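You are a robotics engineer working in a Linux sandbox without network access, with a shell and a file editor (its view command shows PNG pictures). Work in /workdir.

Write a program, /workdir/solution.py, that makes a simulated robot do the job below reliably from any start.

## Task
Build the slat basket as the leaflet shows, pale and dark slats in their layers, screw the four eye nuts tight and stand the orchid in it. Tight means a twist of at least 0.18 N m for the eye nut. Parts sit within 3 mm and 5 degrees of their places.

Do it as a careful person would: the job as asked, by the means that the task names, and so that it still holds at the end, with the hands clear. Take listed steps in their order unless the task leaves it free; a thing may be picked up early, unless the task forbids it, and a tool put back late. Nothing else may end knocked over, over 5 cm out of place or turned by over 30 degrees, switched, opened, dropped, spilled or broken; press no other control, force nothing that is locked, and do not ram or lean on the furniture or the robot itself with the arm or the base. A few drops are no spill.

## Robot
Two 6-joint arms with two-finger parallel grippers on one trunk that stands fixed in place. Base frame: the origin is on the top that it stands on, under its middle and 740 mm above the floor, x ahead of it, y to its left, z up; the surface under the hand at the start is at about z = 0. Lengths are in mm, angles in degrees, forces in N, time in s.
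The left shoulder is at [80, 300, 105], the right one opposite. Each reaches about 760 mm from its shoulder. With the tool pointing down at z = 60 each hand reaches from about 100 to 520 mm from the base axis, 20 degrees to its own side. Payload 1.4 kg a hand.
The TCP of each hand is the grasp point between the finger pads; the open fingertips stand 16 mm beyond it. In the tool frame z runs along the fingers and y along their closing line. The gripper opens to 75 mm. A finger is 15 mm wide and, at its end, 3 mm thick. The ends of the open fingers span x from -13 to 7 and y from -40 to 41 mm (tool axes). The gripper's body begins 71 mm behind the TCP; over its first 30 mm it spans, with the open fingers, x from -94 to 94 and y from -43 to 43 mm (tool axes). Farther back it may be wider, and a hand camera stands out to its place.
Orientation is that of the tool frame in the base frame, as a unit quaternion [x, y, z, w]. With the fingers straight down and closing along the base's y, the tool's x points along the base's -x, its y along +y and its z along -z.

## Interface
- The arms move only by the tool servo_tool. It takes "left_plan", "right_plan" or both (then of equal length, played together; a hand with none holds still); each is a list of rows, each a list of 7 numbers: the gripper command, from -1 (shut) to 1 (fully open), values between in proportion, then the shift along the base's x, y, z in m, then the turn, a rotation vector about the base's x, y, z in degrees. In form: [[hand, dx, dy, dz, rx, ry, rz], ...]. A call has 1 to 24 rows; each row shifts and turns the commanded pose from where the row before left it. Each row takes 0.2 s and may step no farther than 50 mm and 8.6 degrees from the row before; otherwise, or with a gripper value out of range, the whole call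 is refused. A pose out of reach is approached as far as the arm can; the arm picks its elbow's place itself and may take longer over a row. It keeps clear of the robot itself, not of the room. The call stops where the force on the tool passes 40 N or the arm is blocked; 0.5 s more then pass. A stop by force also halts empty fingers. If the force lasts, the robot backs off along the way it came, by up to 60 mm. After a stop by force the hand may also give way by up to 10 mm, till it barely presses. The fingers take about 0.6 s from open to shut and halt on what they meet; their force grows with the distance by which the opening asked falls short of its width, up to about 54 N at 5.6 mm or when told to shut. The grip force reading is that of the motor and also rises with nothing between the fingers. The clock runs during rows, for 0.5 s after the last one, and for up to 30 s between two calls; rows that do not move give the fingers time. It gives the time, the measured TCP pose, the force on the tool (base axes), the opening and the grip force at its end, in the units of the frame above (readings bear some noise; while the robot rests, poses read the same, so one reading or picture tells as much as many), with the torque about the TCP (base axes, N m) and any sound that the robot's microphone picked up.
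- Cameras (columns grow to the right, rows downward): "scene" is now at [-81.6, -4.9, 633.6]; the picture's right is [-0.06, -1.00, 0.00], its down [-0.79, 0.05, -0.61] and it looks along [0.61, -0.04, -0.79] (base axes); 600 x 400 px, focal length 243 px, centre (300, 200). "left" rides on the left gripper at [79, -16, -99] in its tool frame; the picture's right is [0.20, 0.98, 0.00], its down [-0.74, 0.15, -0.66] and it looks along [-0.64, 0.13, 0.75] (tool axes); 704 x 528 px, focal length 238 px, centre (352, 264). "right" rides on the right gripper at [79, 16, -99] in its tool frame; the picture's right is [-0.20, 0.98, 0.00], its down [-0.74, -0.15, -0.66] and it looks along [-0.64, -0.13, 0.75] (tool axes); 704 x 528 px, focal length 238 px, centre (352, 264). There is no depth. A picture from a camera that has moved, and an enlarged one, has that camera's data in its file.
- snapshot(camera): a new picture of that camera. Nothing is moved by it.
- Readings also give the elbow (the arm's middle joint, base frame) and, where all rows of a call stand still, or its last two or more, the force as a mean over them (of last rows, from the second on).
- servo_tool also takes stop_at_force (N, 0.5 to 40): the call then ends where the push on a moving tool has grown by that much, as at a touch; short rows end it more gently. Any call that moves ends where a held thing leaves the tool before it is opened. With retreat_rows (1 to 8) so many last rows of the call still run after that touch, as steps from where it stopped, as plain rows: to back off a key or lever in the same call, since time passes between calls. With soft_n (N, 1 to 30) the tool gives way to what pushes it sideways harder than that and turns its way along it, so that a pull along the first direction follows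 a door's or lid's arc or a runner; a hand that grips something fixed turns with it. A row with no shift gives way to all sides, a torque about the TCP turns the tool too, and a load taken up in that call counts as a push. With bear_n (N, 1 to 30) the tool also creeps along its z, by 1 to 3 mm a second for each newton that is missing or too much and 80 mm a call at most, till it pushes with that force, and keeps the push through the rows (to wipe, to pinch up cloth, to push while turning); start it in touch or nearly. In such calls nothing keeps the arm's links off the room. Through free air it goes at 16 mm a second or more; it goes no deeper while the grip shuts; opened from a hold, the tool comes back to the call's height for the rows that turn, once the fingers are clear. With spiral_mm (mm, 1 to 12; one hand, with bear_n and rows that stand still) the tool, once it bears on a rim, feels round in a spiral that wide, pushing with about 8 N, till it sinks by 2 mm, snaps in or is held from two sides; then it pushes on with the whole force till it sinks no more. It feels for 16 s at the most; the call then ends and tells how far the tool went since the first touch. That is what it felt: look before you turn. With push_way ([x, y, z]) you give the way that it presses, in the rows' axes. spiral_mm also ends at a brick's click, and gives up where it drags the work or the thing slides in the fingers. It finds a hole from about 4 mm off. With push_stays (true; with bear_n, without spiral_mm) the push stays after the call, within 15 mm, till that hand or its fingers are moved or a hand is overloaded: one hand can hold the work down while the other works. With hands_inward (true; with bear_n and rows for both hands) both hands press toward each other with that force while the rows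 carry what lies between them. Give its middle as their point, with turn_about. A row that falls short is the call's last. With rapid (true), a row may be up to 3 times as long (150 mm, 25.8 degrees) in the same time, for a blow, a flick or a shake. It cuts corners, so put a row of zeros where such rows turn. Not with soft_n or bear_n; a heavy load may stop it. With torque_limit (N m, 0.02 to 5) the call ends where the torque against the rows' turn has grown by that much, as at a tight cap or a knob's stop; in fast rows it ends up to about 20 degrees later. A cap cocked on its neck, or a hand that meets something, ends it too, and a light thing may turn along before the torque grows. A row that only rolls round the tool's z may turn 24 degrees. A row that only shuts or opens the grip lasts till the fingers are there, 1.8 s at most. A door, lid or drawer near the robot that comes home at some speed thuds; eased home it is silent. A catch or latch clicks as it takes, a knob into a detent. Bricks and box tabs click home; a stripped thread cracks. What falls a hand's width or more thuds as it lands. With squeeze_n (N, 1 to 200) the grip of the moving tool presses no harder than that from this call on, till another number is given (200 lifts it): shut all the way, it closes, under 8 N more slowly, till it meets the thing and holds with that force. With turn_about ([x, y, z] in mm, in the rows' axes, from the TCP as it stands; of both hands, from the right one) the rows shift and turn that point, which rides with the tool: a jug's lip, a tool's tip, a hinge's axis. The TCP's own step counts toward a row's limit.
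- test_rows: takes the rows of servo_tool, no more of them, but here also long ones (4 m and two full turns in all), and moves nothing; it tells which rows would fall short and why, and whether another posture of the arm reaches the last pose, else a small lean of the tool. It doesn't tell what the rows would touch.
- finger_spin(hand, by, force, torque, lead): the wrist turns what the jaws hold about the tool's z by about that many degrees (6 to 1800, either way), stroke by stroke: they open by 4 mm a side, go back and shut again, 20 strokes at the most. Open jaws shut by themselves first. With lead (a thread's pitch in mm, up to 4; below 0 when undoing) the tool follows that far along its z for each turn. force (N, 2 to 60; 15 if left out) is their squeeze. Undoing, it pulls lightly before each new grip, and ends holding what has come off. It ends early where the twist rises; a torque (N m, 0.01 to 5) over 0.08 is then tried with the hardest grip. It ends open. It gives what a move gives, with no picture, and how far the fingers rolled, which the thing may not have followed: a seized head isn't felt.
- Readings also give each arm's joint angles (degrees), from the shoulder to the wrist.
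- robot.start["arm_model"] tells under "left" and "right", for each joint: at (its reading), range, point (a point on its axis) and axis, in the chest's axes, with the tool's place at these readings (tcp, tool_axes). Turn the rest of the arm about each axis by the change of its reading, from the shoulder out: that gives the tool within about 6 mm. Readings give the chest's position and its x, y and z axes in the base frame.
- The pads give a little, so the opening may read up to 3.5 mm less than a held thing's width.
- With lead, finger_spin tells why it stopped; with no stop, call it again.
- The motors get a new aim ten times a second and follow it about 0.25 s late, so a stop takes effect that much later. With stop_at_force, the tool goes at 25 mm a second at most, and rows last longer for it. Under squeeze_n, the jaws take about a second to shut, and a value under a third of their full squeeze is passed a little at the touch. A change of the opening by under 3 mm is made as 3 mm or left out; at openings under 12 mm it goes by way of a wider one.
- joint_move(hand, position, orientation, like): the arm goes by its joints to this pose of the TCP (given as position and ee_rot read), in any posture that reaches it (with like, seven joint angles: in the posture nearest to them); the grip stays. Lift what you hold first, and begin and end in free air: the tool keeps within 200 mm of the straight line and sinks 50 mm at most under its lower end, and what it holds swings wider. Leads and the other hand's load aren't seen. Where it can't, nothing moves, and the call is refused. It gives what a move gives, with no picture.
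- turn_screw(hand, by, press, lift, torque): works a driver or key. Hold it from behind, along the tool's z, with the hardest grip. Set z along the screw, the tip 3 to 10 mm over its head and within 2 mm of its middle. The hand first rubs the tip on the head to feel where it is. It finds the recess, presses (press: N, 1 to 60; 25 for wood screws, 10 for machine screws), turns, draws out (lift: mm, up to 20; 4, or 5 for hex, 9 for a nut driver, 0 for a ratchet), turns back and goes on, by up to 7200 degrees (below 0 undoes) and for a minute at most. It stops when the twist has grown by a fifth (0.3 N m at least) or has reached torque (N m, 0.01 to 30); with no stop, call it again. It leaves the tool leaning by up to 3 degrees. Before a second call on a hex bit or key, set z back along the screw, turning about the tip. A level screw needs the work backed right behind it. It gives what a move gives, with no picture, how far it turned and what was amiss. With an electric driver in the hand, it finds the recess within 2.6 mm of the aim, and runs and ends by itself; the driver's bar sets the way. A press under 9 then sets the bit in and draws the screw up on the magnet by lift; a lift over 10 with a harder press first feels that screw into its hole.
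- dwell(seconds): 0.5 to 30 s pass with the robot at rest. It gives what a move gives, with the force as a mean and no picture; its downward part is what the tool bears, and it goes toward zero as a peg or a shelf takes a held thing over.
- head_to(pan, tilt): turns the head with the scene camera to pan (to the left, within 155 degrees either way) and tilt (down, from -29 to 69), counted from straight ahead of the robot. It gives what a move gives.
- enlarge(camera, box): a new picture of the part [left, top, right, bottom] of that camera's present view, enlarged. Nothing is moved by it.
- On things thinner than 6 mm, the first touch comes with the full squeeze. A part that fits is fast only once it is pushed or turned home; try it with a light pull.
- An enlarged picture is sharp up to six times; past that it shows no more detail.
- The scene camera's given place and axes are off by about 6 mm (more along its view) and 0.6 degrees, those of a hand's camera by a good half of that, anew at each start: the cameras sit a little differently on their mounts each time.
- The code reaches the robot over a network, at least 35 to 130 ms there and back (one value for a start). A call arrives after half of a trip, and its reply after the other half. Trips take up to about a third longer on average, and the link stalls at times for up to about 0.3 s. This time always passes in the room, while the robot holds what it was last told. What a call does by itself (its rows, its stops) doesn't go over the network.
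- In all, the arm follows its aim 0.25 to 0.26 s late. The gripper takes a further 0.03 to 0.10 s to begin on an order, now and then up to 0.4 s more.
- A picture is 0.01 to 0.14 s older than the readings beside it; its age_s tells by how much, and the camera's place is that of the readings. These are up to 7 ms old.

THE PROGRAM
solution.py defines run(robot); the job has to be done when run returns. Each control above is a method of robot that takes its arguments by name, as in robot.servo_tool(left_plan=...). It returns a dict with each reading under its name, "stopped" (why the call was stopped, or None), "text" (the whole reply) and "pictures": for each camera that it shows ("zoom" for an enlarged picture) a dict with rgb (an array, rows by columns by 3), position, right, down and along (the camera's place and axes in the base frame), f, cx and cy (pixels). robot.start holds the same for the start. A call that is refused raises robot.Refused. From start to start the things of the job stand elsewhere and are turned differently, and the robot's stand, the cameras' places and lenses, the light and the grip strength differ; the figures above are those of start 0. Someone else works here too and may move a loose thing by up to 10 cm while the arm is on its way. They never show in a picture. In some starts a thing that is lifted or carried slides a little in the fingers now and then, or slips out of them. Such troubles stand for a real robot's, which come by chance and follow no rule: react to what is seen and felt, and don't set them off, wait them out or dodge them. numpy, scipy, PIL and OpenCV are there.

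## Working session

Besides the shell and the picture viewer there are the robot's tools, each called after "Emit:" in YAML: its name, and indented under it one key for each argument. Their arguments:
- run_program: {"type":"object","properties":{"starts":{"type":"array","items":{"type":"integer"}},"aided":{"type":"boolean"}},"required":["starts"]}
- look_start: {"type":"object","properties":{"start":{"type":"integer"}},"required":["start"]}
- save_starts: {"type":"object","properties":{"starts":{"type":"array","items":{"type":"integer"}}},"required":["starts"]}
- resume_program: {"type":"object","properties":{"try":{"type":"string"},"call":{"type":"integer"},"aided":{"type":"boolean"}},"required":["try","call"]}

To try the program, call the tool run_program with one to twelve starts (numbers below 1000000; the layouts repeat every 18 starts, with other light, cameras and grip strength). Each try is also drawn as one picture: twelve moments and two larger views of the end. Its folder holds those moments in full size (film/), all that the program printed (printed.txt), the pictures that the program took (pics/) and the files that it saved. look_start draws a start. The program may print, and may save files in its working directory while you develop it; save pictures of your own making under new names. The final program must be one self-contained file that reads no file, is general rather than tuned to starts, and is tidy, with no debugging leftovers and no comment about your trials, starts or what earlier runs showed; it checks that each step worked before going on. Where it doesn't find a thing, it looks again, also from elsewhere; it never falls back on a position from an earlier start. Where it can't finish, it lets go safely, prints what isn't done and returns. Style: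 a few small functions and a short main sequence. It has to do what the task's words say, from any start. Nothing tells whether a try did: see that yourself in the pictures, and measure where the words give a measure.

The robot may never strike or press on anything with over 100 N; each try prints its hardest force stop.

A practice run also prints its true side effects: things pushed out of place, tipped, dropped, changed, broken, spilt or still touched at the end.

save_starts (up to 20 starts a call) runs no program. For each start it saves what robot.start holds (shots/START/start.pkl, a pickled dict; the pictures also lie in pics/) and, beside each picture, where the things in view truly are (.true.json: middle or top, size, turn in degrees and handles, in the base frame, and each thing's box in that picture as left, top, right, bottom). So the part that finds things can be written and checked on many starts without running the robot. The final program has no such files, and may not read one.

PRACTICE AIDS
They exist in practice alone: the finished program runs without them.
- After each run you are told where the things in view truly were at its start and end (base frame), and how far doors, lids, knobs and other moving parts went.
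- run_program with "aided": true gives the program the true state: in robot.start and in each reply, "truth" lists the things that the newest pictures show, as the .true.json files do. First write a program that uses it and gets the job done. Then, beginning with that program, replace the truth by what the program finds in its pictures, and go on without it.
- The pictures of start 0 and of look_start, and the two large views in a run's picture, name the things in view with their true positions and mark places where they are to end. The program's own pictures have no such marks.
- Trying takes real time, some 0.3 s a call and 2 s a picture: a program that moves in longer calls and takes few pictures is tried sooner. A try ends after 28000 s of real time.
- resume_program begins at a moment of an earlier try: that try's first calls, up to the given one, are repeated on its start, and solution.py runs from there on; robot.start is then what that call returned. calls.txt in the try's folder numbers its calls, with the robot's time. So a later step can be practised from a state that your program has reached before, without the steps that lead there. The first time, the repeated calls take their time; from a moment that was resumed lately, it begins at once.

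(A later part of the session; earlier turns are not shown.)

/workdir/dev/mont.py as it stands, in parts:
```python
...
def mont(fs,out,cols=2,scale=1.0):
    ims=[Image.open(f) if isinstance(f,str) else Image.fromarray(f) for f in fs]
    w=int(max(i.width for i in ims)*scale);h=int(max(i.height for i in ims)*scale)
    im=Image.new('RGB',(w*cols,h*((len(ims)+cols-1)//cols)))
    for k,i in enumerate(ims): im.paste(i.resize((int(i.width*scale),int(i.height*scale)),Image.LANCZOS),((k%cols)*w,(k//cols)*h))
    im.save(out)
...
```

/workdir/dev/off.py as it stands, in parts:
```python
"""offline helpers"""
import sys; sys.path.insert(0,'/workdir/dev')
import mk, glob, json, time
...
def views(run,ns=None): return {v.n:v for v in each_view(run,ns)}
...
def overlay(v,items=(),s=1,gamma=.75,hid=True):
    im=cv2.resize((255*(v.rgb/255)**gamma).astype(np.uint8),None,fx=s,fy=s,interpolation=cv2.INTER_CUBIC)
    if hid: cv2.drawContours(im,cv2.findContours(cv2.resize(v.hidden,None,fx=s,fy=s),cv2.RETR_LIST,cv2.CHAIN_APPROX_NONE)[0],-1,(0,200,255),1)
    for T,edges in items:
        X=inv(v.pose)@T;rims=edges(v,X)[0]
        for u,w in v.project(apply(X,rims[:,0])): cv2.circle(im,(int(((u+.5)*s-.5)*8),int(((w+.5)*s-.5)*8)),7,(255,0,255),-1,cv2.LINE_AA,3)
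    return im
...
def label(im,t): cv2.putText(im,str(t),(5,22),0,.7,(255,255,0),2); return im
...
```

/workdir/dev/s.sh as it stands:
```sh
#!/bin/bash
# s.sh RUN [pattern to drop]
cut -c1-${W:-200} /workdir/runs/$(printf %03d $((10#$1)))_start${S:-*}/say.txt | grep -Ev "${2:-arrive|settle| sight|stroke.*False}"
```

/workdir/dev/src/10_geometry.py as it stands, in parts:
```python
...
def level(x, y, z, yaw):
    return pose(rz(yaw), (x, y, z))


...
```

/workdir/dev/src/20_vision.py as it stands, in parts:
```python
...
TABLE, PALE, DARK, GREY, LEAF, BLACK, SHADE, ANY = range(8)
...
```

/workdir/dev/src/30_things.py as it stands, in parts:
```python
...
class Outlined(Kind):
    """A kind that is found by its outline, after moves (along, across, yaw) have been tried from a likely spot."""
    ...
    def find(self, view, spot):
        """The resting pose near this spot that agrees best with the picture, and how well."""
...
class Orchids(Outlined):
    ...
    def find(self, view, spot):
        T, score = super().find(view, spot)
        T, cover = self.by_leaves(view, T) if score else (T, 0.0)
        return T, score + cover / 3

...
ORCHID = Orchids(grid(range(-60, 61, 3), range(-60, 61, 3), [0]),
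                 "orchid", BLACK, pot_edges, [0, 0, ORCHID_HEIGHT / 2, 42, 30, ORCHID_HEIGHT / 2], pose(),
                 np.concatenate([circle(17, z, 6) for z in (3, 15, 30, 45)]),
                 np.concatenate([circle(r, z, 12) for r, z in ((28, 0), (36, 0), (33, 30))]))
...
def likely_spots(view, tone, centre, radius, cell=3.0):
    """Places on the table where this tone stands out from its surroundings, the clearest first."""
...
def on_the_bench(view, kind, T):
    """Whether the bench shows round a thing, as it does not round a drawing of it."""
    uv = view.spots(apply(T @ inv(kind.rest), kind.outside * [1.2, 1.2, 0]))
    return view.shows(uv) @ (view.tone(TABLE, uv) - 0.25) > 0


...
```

Emit:
run_program:
  starts: [35,37,40,43,44,47,48,49]
  aided: true

```text
start 35: the program ran to its end; ended at 250 s after 166 calls; force stops 0; side effects: none; picture: runs/035_start35/film.png
truly, at the start (base frame, mm): pale slat middle [502.0, 277.0, 7.0], turned 74.0 degrees; pale slat middle [178.0, 9.0, 7.0], turned -104.0 degrees; pale slat middle [296.0, 93.0, 7.0], turned -55.0 degrees; pale slat middle [242.0, 396.0, 7.0], turned 21.0 degrees; dark slat middle [275.0, -234.0, 7.0], turned -2.0 degrees; dark slat middle [315.0, -303.0, 7.0], turned -15.0 degrees; dark slat middle [264.0, -368.0, 7.0], turned 6.0 degrees; dark slat middle [301.0, -433.0, 7.0], turned -1.0 degrees; pale slat middle [205.0, 205.0, 7.0], turned -10.0 degrees; pale slat middle [340.0, 326.0, 7.0], turned 4.0 degrees; pale slat middle [396.0, 173.0, 7.0], turned -82.0 degrees; pale slat middle [505.0, -1.0, 7.0], turned 102.0 degrees; dark slat middle [217.0, -558.0, 7.0], turned 99.0 degrees; dark slat middle [428.0, -340.0, 7.0], turned -90.0 degrees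; basket orchid middle [535.0, -407.0, 72.0], turned -17.0 degrees; eye nut middle [642.0, -406.0, 7.0], turned -126.0 degrees
truly, at the end (base frame, mm): pale slat middle [502.0, 277.0, 7.0], turned 74.0 degrees; pale slat middle [178.0, 9.0, 7.0], turned -104.0 degrees; pale slat middle [296.0, 93.0, 7.0], turned -55.0 degrees; pale slat middle [242.0, 396.0, 7.0], turned 21.0 degrees; dark slat middle [275.0, -234.0, 7.0], turned -2.0 degrees; dark slat middle [315.0, -303.0, 7.0], turned -15.0 degrees; dark slat middle [264.0, -368.0, 7.0], turned 6.0 degrees; dark slat middle [301.0, -433.0, 7.0], turned -1.0 degrees; pale slat middle [205.0, 205.0, 7.0], turned -10.0 degrees; pale slat middle [340.0, 326.0, 7.0], turned 4.0 degrees; pale slat middle [396.0, 173.0, 7.0], turned -82.0 degrees; pale slat middle [505.0, -1.0, 7.0], turned 102.0 degrees; dark slat middle [217.0, -558.0, 7.0], turned 99.0 degrees; dark slat middle [428.0, -340.0, 7.0], turned -90.0 degrees; basket orchid middle [377.0, -103.0, 108.0], turned 91.0 degrees; eye nut middle [642.0, -406.0, 7.0], turned -126.0 degrees

start 37: the program ran to its end; ended at 265 s after 169 calls; force stops 0; side effects: none; picture: runs/035_start37/film.png
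truly, at the start (base frame, mm): pale slat middle [531.0, 204.0, 7.0], turned -87.0 degrees; pale slat middle [310.0, 37.0, 7.0], turned -10.0 degrees; pale slat middle [218.0, 139.0, 7.0], turned -5.0 degrees; pale slat middle [290.0, 91.0, 7.0], turned 1.0 degrees; dark slat middle [249.0, -279.0, 7.0], turned -22.0 degrees; dark slat middle [517.0, -356.0, 7.0], turned 94.0 degrees; dark slat middle [308.0, -351.0, 7.0], turned -2.0 degrees; dark slat middle [235.0, -408.0, 7.0], turned -168.0 degrees; pale slat middle [327.0, 272.0, 7.0], turned 2.0 degrees; pale slat middle [480.0, 312.0, 7.0], turned -83.0 degrees; pale slat middle [470.0, 117.0, 7.0], turned -84.0 degrees; pale slat middle [389.0, 398.0, 7.0], turned -63.0 degrees; dark slat middle [339.0, -464.0, 7.0], turned 3.0 degrees; dark slat middle [316.0, -566.0, 7.0], turned 144.0 degrees; basket orchid middle [450.0, -543.0, 72.0], turned -100.0 degrees; eye nut middle [661.0, -402.0, 7.0], turned -93.0 degrees
truly, at the end (base frame, mm): pale slat middle [531.0, 204.0, 7.0], turned -87.0 degrees; pale slat middle [310.0, 37.0, 7.0], turned -10.0 degrees; pale slat middle [218.0, 139.0, 7.0], turned -5.0 degrees; pale slat middle [290.0, 91.0, 7.0], turned 1.0 degrees; dark slat middle [249.0, -279.0, 7.0], turned -22.0 degrees; dark slat middle [517.0, -356.0, 7.0], turned 94.0 degrees; dark slat middle [308.0, -351.0, 7.0], turned -2.0 degrees; dark slat middle [235.0, -408.0, 7.0], turned -168.0 degrees; pale slat middle [327.0, 272.0, 7.0], turned 2.0 degrees; pale slat middle [480.0, 312.0, 7.0], turned -83.0 degrees; pale slat middle [470.0, 117.0, 7.0], turned -84.0 degrees; pale slat middle [389.0, 398.0, 7.0], turned -63.0 degrees; dark slat middle [339.0, -464.0, 7.0], turned 3.0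 degrees; dark slat middle [316.0, -566.0, 7.0], turned 144.0 degrees; basket orchid middle [378.0, -102.0, 108.0], turned 92.0 degrees; eye nut middle [661.0, -402.0, 7.0], turned -93.0 degrees

start 40: the program ran to its end; ended at 391 s after 229 calls; force stops 0; side effects: none; picture: runs/035_start40/film.png
truly, at the start (base frame, mm): pale slat middle [287.0, -42.0, 7.0], turned 0.0 degrees; pale slat middle [208.0, 16.0, 7.0], turned 5.0 degrees; pale slat middle [444.0, 165.0, 7.0], turned 101.0 degrees; pale slat middle [299.0, 98.0, 7.0], turned -3.0 degrees; dark slat middle [282.0, -328.0, 7.0], turned -9.0 degrees; dark slat middle [271.0, -394.0, 7.0], turned -5.0 degrees; dark slat middle [301.0, -444.0, 7.0], turned 2.0 degrees; dark slat middle [260.0, -506.0, 7.0], turned 1.0 degrees; pale slat middle [323.0, 184.0, 7.0], turned -16.0 degrees; pale slat middle [118.0, 137.0, 7.0], turned -21.0 degrees; pale slat middle [353.0, -87.0, 7.0], turned -1.0 degrees; pale slat middle [508.0, 66.0, 7.0], turned -83.0 degrees; dark slat middle [206.0, -655.0, 7.0], turned -64.0 degrees; dark slat middle [424.0, -494.0, 7.0], turned 100.0 degrees; basket orchid middle [566.0, -604.0, 72.0], turned -79.0 degrees; eye nut middle [406.0, -678.0, 7.0], turned -16.0 degrees
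truly, at the end (base frame, mm): pale slat middle [287.0, -42.0, 7.0], turned 0.0 degrees; pale slat middle [208.0, 16.0, 7.0], turned 5.0 degrees; pale slat middle [444.0, 165.0, 7.0], turned 101.0 degrees; pale slat middle [299.0, 98.0, 7.0], turned -3.0 degrees; dark slat middle [282.0, -328.0, 7.0], turned -9.0 degrees; dark slat middle [271.0, -394.0, 7.0], turned -5.0 degrees; dark slat middle [301.0, -444.0, 7.0], turned 2.0 degrees; dark slat middle [260.0, -506.0, 7.0], turned 1.0 degrees; pale slat middle [323.0, 184.0, 7.0], turned -16.0 degrees; pale slat middle [118.0, 137.0, 7.0], turned -21.0 degrees; pale slat middle [353.0, -87.0, 7.0], turned -1.0 degrees; pale slat middle [508.0, 66.0, 7.0], turned -83.0 degrees; dark slat middle [206.0, -655.0, 7.0], turned -64.0 degrees; dark slat middle [424.0, -494.0, 7.0], turned 100.0 degrees; basket orchid middle [381.0, -205.0, 108.0], turned 1.0 degrees; eye nut middle [406.0, -678.0, 7.0], turned -16.0 degrees
Trouble: no orchid was found

start 43: the program ran to its end; ended at 390 s after 205 calls; force stops 0; side effects: none; picture: runs/035_start43/film.png
truly, at the start (base frame, mm): pale slat middle [333.0, 337.0, 7.0], turned -161.0 degrees; pale slat middle [303.0, 410.0, 7.0], turned -5.0 degrees; pale slat middle [306.0, 465.0, 7.0], turned -2.0 degrees; pale slat middle [323.0, 505.0, 7.0], turned -1.0 degrees; dark slat middle [264.0, 43.0, 7.0], turned -170.0 degrees; dark slat middle [305.0, -22.0, 7.0], turned 3.0 degrees; dark slat middle [311.0, -67.0, 7.0], turned 1.0 degrees; dark slat middle [320.0, -128.0, 7.0], turned 177.0 degrees; pale slat middle [188.0, 582.0, 7.0], turned -13.0 degrees; pale slat middle [164.0, 695.0, 7.0], turned -16.0 degrees; pale slat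 middle [492.0, 601.0, 7.0], turned 137.0 degrees; pale slat middle [471.0, 380.0, 7.0], turned -71.0 degrees; dark slat middle [164.0, -139.0, 7.0], turned 74.0 degrees; dark slat middle [443.0, -38.0, 7.0], turned -94.0 degrees; basket orchid middle [353.0, -289.0, 72.0], turned 89.0 degrees; eye nut middle [387.0, -171.0, 7.0], turned 160.0 degrees
truly, at the end (base frame, mm): pale slat middle [333.0, 337.0, 7.0], turned -161.0 degrees; pale slat middle [303.0, 410.0, 7.0], turned -5.0 degrees; pale slat middle [306.0, 465.0, 7.0], turned -2.0 degrees; pale slat middle [323.0, 505.0, 7.0], turned -1.0 degrees; dark slat middle [264.0, 43.0, 7.0], turned -170.0 degrees; dark slat middle [305.0, -22.0, 7.0], turned 3.0 degrees; dark slat middle [311.0, -67.0, 7.0], turned 1.0 degrees; dark slat middle [320.0, -128.0, 7.0], turned 177.0 degrees; pale slat middle [164.0, 695.0, 7.0], turned -16.0 degrees; pale slat middle [492.0, 601.0, 7.0], turned 137.0 degrees; pale slat middle [471.0, 380.0, 7.0], turned -71.0 degrees; dark slat middle [164.0, -139.0, 7.0], turned 74.0 degrees; dark slat middle [443.0, -38.0, 7.0], turned -94.0 degrees; basket orchid middle [379.0, 192.0, 108.0], turned -89.0 degrees; eye nut middle [387.0, -171.0, 7.0], turned 160.0 degrees; eye nut middle [537.0, -101.0, 7.0], turned -71.0 degrees

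start 44: the simulator could not run this start; take another

start 47: the program ran to its end; ended at 284 s after 171 calls; force stops 0; side effects: none; picture: runs/035_start47/film.png
truly, at the start (base frame, mm): pale slat middle [315.0, 57.0, 7.0], turned -8.0 degrees; pale slat middle [339.0, 102.0, 7.0], turned 0.0 degrees; pale slat middle [312.0, 159.0, 7.0], turned 1.0 degrees; pale slat middle [245.0, 204.0, 7.0], turned -5.0 degrees; dark slat middle [171.0, -156.0, 7.0], turned 28.0 degrees; dark slat middle [318.0, -287.0, 7.0], turned 12.0 degrees; dark slat middle [382.0, -360.0, 7.0], turned -180.0 degrees; dark slat middle [297.0, -433.0, 7.0], turned 9.0 degrees; pale slat middle [451.0, 333.0, 7.0], turned -84.0 degrees; pale slat middle [281.0, 399.0, 7.0], turned -94.0 degrees; pale slat middle [449.0, 101.0, 7.0], turned -87.0 degrees; pale slat middle [517.0, 134.0, 7.0], turned -90.0 degrees; dark slat middle [258.0, -541.0, 7.0], turned 171.0 degrees; dark slat middle [505.0, -538.0, 7.0], turned 174.0 degrees; basket orchid middle [461.0, -460.0, 72.0], turned -80.0 degrees; eye nut middle [503.0, -31.0, 7.0], turned -21.0 degrees
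truly, at the end (base frame, mm): pale slat middle [315.0, 57.0, 7.0], turned -8.0 degrees; pale slat middle [339.0, 102.0, 7.0], turned 0.0 degrees; pale slat middle [312.0, 159.0, 7.0], turned 1.0 degrees; pale slat middle [245.0, 204.0, 7.0], turned -5.0 degrees; dark slat middle [171.0, -156.0, 7.0], turned 28.0 degrees; dark slat middle [318.0, -287.0, 7.0], turned 12.0 degrees; dark slat middle [382.0, -360.0, 7.0], turned -180.0 degrees; dark slat middle [297.0, -433.0, 7.0], turned 9.0 degrees; pale slat middle [451.0, 333.0, 7.0], turned -84.0 degrees; pale slat middle [281.0, 399.0, 7.0], turned -94.0 degrees; pale slat middle [449.0, 101.0, 7.0], turned -87.0 degrees; pale slat middle [517.0, 134.0, 7.0], turned -90.0 degrees; dark slat middle [258.0, -541.0, 7.0], turned 171.0 degrees; dark slat middle [505.0, -538.0, 7.0], turned 174.0 degrees; basket orchid middle [378.0, -105.0, 108.0], turned 93.0 degrees; eye nut middle [503.0, -31.0, 7.0], turned -21.0 degrees

start 48: the program ran to its end; ended at 321 s after 199 calls; force stops 0; side effects: none; picture: runs/035_start48/film.png
truly, at the start (base frame, mm): pale slat middle [337.0, 155.0, 7.0], turned 170.0 degrees; pale slat middle [323.0, 105.0, 7.0], turned 1.0 degrees; pale slat middle [410.0, 374.0, 7.0], turned 155.0 degrees; pale slat middle [323.0, 205.0, 7.0], turned -1.0 degrees; dark slat middle [250.0, -250.0, 7.0], turned 16.0 degrees; dark slat middle [266.0, -315.0, 7.0], turned 3.0 degrees; dark slat middle [283.0, -367.0, 7.0], turned 2.0 degrees; dark slat middle [315.0, -409.0, 7.0], turned -2.0 degrees; pale slat middle [425.0, 264.0, 7.0], turned -8.0 degrees; pale slat middle [192.0, 298.0, 7.0], turned 49.0 degrees; pale slat middle [465.0, 135.0, 7.0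], turned -93.0 degrees; pale slat middle [215.0, 34.0, 7.0], turned 18.0 degrees; dark slat middle [327.0, -550.0, 7.0], turned 92.0 degrees; dark slat middle [440.0, -357.0, 7.0], turned -80.0 degrees; basket orchid middle [656.0, -400.0, 72.0], turned -66.0 degrees; eye nut middle [191.0, -161.0, 7.0], turned 20.0 degrees
truly, at the end (base frame, mm): pale slat middle [337.0, 155.0, 7.0], turned 170.0 degrees; pale slat middle [323.0, 105.0, 7.0], turned 1.0 degrees; pale slat middle [410.0, 374.0, 7.0], turned 155.0 degrees; pale slat middle [323.0, 205.0, 7.0], turned -1.0 degrees; dark slat middle [250.0, -250.0, 7.0], turned 16.0 degrees; dark slat middle [266.0, -315.0, 7.0], turned 3.0 degrees; dark slat middle [283.0, -367.0, 7.0], turned 2.0 degrees; dark slat middle [315.0, -409.0, 7.0], turned -2.0 degrees; pale slat middle [425.0, 264.0, 7.0], turned -8.0 degrees; pale slat middle [192.0, 298.0, 7.0], turned 49.0 degrees; pale slat middle [465.0, 135.0, 7.0], turned -93.0 degrees; pale slat middle [215.0, 34.0, 7.0], turned 18.0 degrees; dark slat middle [327.0, -550.0, 7.0], turned 92.0 degrees; dark slat middle [440.0, -357.0, 7.0], turned -80.0 degrees; basket orchid middle [377.0, -103.0, 108.0], turned 94.0 degrees; eye nut middle [191.0, -161.0, 7.0], turned 20.0 degrees

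start 49: the program ran to its end; ended at 319 s after 189 calls; force stops 0; side effects: none; picture: runs/035_start49/film.png
truly, at the start (base frame, mm): pale slat middle [505.0, -135.0, 7.0], turned 103.0 degrees; pale slat middle [132.0, -89.0, 7.0], turned 16.0 degrees; pale slat middle [344.0, 56.0, 7.0], turned 19.0 degrees; pale slat middle [375.0, 279.0, 7.0], turned 19.0 degrees; dark slat middle [211.0, -251.0, 7.0], turned -103.0 degrees; dark slat middle [304.0, -397.0, 7.0], turned 58.0 degrees; dark slat middle [240.0, -656.0, 7.0], turned -146.0 degrees; dark slat middle [318.0, -523.0, 7.0], turned -6.0 degrees; pale slat middle [222.0, 155.0, 7.0], turned 16.0 degrees; pale slat middle [457.0, 216.0, 7.0], turned -2.0 degrees; pale slat middle [466.0, 98.0, 7.0], turned 97.0 degrees; pale slat middle [536.0, 101.0, 7.0], turned -88.0 degrees; dark slat middle [323.0, -565.0, 7.0], turned 0.0 degrees; dark slat middle [514.0, -374.0, 7.0], turned -84.0 degrees; basket orchid middle [610.0, -476.0, 72.0], turned -7.0 degrees; eye nut middle [576.0, -581.0, 7.0], turned -1.0 degrees
truly, at the end (base frame, mm): pale slat middle [505.0, -135.0, 7.0], turned 103.0 degrees; pale slat middle [132.0, -89.0, 7.0], turned 16.0 degrees; pale slat middle [344.0, 56.0, 7.0], turned 19.0 degrees; pale slat middle [375.0, 279.0, 7.0], turned 19.0 degrees; dark slat middle [211.0, -251.0, 7.0], turned -103.0 degrees; dark slat middle [304.0, -397.0, 7.0], turned 58.0 degrees; dark slat middle [240.0, -656.0, 7.0], turned -146.0 degrees; dark slat middle [318.0, -523.0, 7.0], turned -6.0 degrees; pale slat middle [222.0, 155.0, 7.0], turned 16.0 degrees; pale slat middle [457.0, 216.0, 7.0], turned -2.0 degrees; pale slat middle [466.0, 98.0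, 7.0], turned 97.0 degrees; pale slat middle [536.0, 101.0, 7.0], turned -88.0 degrees; dark slat middle [323.0, -565.0, 7.0], turned 0.0 degrees; dark slat middle [514.0, -374.0, 7.0], turned -84.0 degrees; basket orchid middle [378.0, -203.0, 108.0], turned 91.0 degrees; eye nut middle [576.0, -581.0, 7.0], turned -1.0 degrees
```

```bash
cd /workdir; ls runs/035_start44 | head -20; for s in 35 37 40 43 44 47 48 49; do echo == $s; S=$s dev/s.sh 35 "cal|find_jig|arrive|settle|tips|saved|DONE|sight|File|\^\^|^ " | tail -16; done
```

```text
== 35
[139 189s 210r] move orchid right 1.54 [ 527.45 -407.12] [ 373.42 -106.58   35.8 ] [-4.6  74.16] 35.03 50.5 True
[143 202s 217r]   seen [('orch', [527.0, -408.0], 0.8), ('eye ', [634.0, -406.0], 0.71), ('eye ', [460.0, -520.0], 0.69)]
[143 202s 217r]  confirm 0.98 [-0.64 -0.44  0.29] 0.04 0.01
[148 212s 221r]  pick right [-0.7  -0.61  1.  ] 50.7
[150 215s 223r]  held 0.96 48 [-0.04 -0.36  0.42 -0.39 -0.43 -0.04]
[153 224s 229r]  held 0.85 48 [ 0.22 -0.06 -0.1  -0.19 -0.02  0.03]
[160 236s 237r]  orchid [[-0.77 -0.4  35.78]] [-0.2  0.3  0.2]
[163 241s 239r]  stands 0.79
[166 250s 242r] RSS 221
== 37
[139 194s 199r] move orchid right 2.83 [ 434.26 -539.45] [ 363.27 -104.49   35.8 ] [-6.01 72.73] 50.02 50.5 True
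[143 209s 205r]   seen [('dark', [325.0, -460.0], 0.91), ('orch', [434.0, -539.0], 0.8), ('dark', [299.0, -564.0], 0.56)]
[143 209s 205r]  confirm 0.94 [-0.25  0.69 -0.1 ] -0.21 0.34
[148 218s 209r]  pick right [-0.51  0.23  0.27] 50.8
[150 221s 212r]  held 1.0 48 [ 0.34  0.57  0.47  0.33 -1.35  0.07]
[154 235s 220r]  held 0.98 48 [ 0.83 -0.03 -0.59 -0.13  0.12  0.16]
[163 251s 230r]  orchid [[ 1.31  0.13 35.73]] [ 0.8  0.3 -0.7]
[166 256s 232r]  stands 0.86
[169 265s 235r] RSS 220
== 40
[139 192s 205r] move orchid right 4.95 [ 561.76 -596.59] [ 372.75 -200.99   35.8 ] [-5.36 73.53] 42.0 50.5 True
[143 207s 213r]   seen [('eye ', [402.0, -679.0], 0.56)]
<run_path>.Mishap: no orchid was found

[201 328s 329r] move orchid right 4.95 [ 561.4  -593.73] [ 372.75 -200.99   35.8 ] [-5.36 73.53] 42.01 50.5 True
[204 342s 335r]   seen [('orch', [561.0, -592.0], 0.71), ('eye ', [402.0, -680.0], 0.56)]
[204 342s 335r]  confirm 0.95 [-0.    1.24 -0.61] -0.54 0.04
[209 351s 338r]  pick right [ 0.31 -0.63  0.4 ] 50.4
[211 354s 341r]  held 1.0 48 [ 2.43 -0.24 -0.24 -0.59 -0.52  0.02]
[214 361s 346r]  held 0.98 48 [ 0.1  -0.05 -0.09 -0.06 -0.15 -0.04]
[223 378s 357r]  orchid [[ 0.01  0.25 35.68]] [0.1 1.3 0.2]
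[226 382s 360r]  stands 0.75
[229 391s 363r] RSS 221
== 43
[154 259s 239r] move orchid right 6.33 [ 359.15 -293.63] [126.48  -9.34   0.  ] [-4.15 74.56] 30.0 50.5 False
[161 288s 250r]   seen [('orch', [359.0, -293.0], 0.83), ('orch', [383.0, -455.0], 0.33)]
[161 288s 250r]  confirm 0.96 [-0.38  0.54 -0.09] 0.23 4.68
[165 297s 253r]  pick right [0.27 0.34 1.17] 50.8
[167 300s 255r]  held 1.0 48 [ 0.36  0.15  0.91  0.12 -1.47  0.02]
[175 323s 267r] move orchid left 1.93 [126.48  -9.34] [384.66 191.67  35.8 ] [-4.84 73.53] 42.0 50.5 True
[180 340s 274r]   seen [('dark', [272.0, 42.0], 0.96), ('dark', [313.0, -23.0], 0.92), ('dark', [171.0, -140.0], 0.42)]
[180 340s 274r] move orchid left 3.25 [126.48  -9.34] [384.66 191.67  35.8 ] [-5.35 72.73] 50.0 50.5 True
[182 344s 277r]   seen [('dark', [270.0, 41.0], 0.93), ('dark', [310.0, -23.0], 0.77), ('orch', [128.0, -9.0], 0.71)]
[182 344s 277r]  confirm 1.0 [ 1.82  0.02 -0.38] -0.38 1.9
[186 351s 279r]  pick left [-0.11 -0.27  1.19] 50.4
[188 354s 282r]  held 0.98 48 [ 0.45  0.51  0.37  0.76 -0.39 -0.1 ]
[190 360s 286r]  held 0.94 48 [-0.44 -0.19  0.28  0.19 -0.29 -0.04]
[199 376s 297r]  orchid [[ 0.75 -0.34 36.18]] [-0.4 -0.3 -0.2]
[202 381s 299r]  stands 0.85
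[205 390s 302r] RSS 214
== 44
== 47
[139 205s 216r] move orchid right 3.11 [ 465.72 -452.48] [ 382.06 -101.16   35.8 ] [-5.93 72.73] 50.0 50.5 True
[144 223s 223r]   seen [('dark', [305.0, -425.0], 0.82), ('eye ', [542.0, -453.0], 0.76), ('orch', [468.0, -448.0], 0.71), ('dark', [551.0, -536.0], 0.32)]
[144 223s 223r]  confirm 0.93 [ 2.28  4.44 -0.38] -0.45 2.61
[149 234s 226r]  pick right [-0.41  0.46 -0.74] 50.4
[151 237s 229r]  held 1.0 48 [ 4.41 -0.71  1.6  -0.16 -0.77 -0.01]
[155 253s 238r]  held 0.85 48 [ 1.44 -0.03 -0.84  0.05 -0.41  0.17]
[165 271s 250r]  orchid [[-0.3  -0.5  34.93]] [-1.   0.9 -0.4]
[168 276s 253r]  stands 0.66
[171 284s 255r] RSS 218
== 48
[151 221s 224r] move orchid right 4.83 [ 656.11 -393.18] [ 219.16 -558.51    0.  ] [-5.71 72.73] 50.01 50.5 False
[154 226s 226r]   seen []
[154 226s 227r] move orchid right 6.63 [ 656.11 -393.18] [ 219.16 -558.51    0.  ] [-4.84 73.53] 42.0 50.5 False
[156 231s 229r]   seen [('orch', [657.0, -394.0], 0.86)]
[156 231s 230r]  confirm 0.93 [ 1.   -1.14 -0.44] -0.66 2.95
[163 243s 234r]  pick right [ 0.74 -0.34  2.39] 50.2
[165 246s 236r]  held 0.9 49 [ 0.63 -0.79 -0.2  -0.72 -0.48 -0.02]
[171 261s 243r] move orchid right 1.28 [ 219.16 -558.51] [ 378.99 -103.18   35.8 ] [-5.16 73.53] 42.0 50.5 True
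[175 272s 248r]   seen [('dark', [330.0, -547.0], 0.91), ('orch', [218.0, -559.0], 0.88)]
[175 272s 248r]  confirm 1.0 [-0.82 -0.41 -0.51] -0.51 0.01
[179 280s 251r]  pick right [-0.45  0.21  0.07] 50.6
[181 283s 253r]  held 1.0 48 [-0.46 -0.26  0.36 -0.74 -0.6  -0.02]
[184 291s 258r]  held 0.94 48 [ 0.57 -0.16 -0.43 -0.04 -0.07 -0.  ]
[193 307s 268r]  orchid [[ 0.46 -0.05 36.42]] [ 0.9 -0.2 -0.1]
[196 312s 270r]  stands 0.7
[199 321s 273r] RSS 220
== 49
[143 220s 222r]   seen [('eye ', [574.0, -579.0], 0.79), ('eye ', [629.0, -583.0], 0.75), ('orch', [605.0, -468.0], 0.72)]
[143 220s 222r]  confirm 0.95 [ 1.5  -1.31 -0.47] -0.45 0.09
[150 233s 226r]  pick right [ 1.92 -0.44  1.46] 50.4
[152 236s 228r]  held 1.0 48 [ 1.07  0.05 -0.2  -0.05  0.09 -0.12]
[158 250s 235r] move orchid right 2.01 [ 388.63 -403.24] [ 373.18 -199.45   35.8 ] [-4.84 73.53] 42.0 50.5 True
[162 261s 240r]   seen [('dark', [301.0, -388.0], 0.75), ('orch', [380.0, -394.0], 0.67), ('dark', [512.0, -365.0], 0.67), ('dark', [317.0, -517.0], 0.35)]
[162 261s 240r]  confirm 1.0 [-8.3   9.35  0.11] 0.11 inf
[162 261s 241r] move orchid right 3.6 [ 380.33 -393.89] [ 373.18 -199.45   35.8 ] [-5.71 72.73] 50.01 50.5 True
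[164 265s 243r]   seen [('orch', [386.0, -403.0], 0.96), ('dark', [301.0, -388.0], 0.81), ('dark', [510.0, -363.0], 0.44), ('dark', [317.0, -517.0], 0.31)]
[164 265s 243r]  confirm 1.0 [ 5.22 -9.58 -1.09] -0.98 2.14
[168 273s 246r]  pick right [ 0.37 -0.26  0.82] 50.7
[170 276s 248r]  held 1.0 48 [ 0.04 -0.6   0.47 -0.43 -0.11 -0.03]
[173 286s 255r]  held 0.79 48 [ 0.2  -0.12 -0.2  -0.17 -0.07  0.12]
[183 305s 265r]  orchid [[ 0.79 -0.11 35.61]] [ 0.1 -1.  -0.3]
[186 310s 267r]  stands 0.64
[189 319s 270r] RSS 219ls: cannot access 'runs/035_start44': No such file or directory
cut: /workdir/runs/035_start44/say.txt: No such file or directory
```

```bash
cd /workdir; cat > /tmp/o8.py <<'E'
import sys; sys.path.insert(0,'/workdir/dev'); from off import *
ims=[]
for s,n,xy in ((40,143,(561.4,-592.5)),(43,180,(128,-9)),(48,154,(657,-394)),(49,162,(386,-403)),(47,144,(465.7,-452.5)),(43,161,(383,-455))):
    v=views(f'035_start{s}',[n])[n];T=level(*xy,0,0)
    sp=likely_spots(v,BLACK,np.array(xy),170);print(s,[(p[:2].round(),*[(X[:2,3].round(),round(sc,2),on_the_bench(v,ORCHID,X)) for X,sc in [Outlined.find(ORCHID,v,p)]]) for p in sp])
    ims+=[label(overlay(v,[(T,pot_edges)]),s),(np.dstack([v.like[...,BLACK],v.like[...,TABLE],v.like[...,LEAF]])*255).astype(np.uint8)]
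mont(ims,'/tmp/o8.png',4,.7)
E
python3 /tmp/o8.py
```

```text
40 [(array([ 559., -580.]), (array([ 561., -588.]), np.float64(0.3), np.True_)), (array([ 628., -720.]), (array([ 616., -780.]), 0.0, np.True_)), (array([ 565., -696.]), (array([ 562., -636.]), 0.0, np.True_)), (array([ 565., -738.]), (array([ 620., -795.]), np.float64(0.0), np.True_)), (array([ 442., -552.]), (array([ 382., -546.]), 0.0, np.True_)), (array([ 415., -660.]), (array([ 406., -658.]), 0.0, np.True_))]
43 [(array([108.,   1.]), (array([118.,   0.]), np.float64(0.0), np.True_)), (array([ 45., -23.]), (array([108.,   9.]), np.float64(0.0), np.True_)), (array([ 222., -116.]), (array([ 234., -122.]), 0.0, np.False_)), (array([ 195., -137.]), (array([ 234., -122.]), 0.0, np.False_)), (array([177., -98.]), (array([ 234., -122.]), 0.0, np.False_)), (array([216., -65.]), (array([ 234., -122.]), 0.0, np.False_)), (array([  51., -137.]), (array([  36., -119.]), 0.0, np.True_))]
48 [(array([ 652., -372.]), (array([ 652., -389.]), np.float64(0.0), np.True_)), (array([ 700., -429.]), (array([ 652., -389.]), np.float64(0.0), np.True_)), (array([ 679., -447.]), (array([ 657., -392.]), np.float64(0.43), np.True_))]
49 [(array([ 375., -387.]), (array([ 380., -394.]), np.float64(0.4), np.True_)), (array([ 441., -513.]), (array([ 501., -537.]), 0.0, np.False_)), (array([ 477., -477.]), (array([ 504., -537.]), 0.0, np.False_)), (array([ 345., -507.]), (array([ 405., -447.]), 0.0, np.True_)), (array([ 492., -312.]), (array([ 447., -330.]), 0.0, np.True_)), (array([ 261., -498.]), (array([ 264., -504.]), 0.0, np.True_)), (array([ 501., -384.]), (array([ 453., -378.]), 0.0, np.True_)), (array([ 507., -423.]), (array([ 468., -474.]), 0.0, np.True_))]
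47 [(array([ 473., -434.]), (array([ 467., -448.]), np.float64(0.39), np.True_)), (array([ 437., -530.]), (array([ 464., -470.]), 0.0, np.True_)), (array([ 473., -536.]), (array([ 455., -482.]), 0.0, np.True_)), (array([ 542., -452.]), (array([ 482., -430.]), 0.0, np.True_)), (array([ 383., -410.]), (array([ 443., -470.]), 0.0, np.True_)), (array([ 554., -520.]), (array([ 545., -460.]), 0.0, np.True_))]
43 [(array([ 378., -520.]), (array([ 383., -456.]), np.float64(0.27), np.True_)), (array([ 399., -394.]), (array([ 383., -454.]), np.float64(0.29), np.True_)), (array([ 384., -442.]), (array([ 383., -454.]), np.float64(0.29), np.True_)), (array([ 351., -337.]), (array([ 359., -293.]), np.float64(0.54), np.True_)), (array([ 378., -331.]), (array([ 359., -293.]), np.float64(0.54), np.True_)), (array([ 345., -403.]), (array([ 383., -454.]), np.float64(0.29), np.True_))]
```

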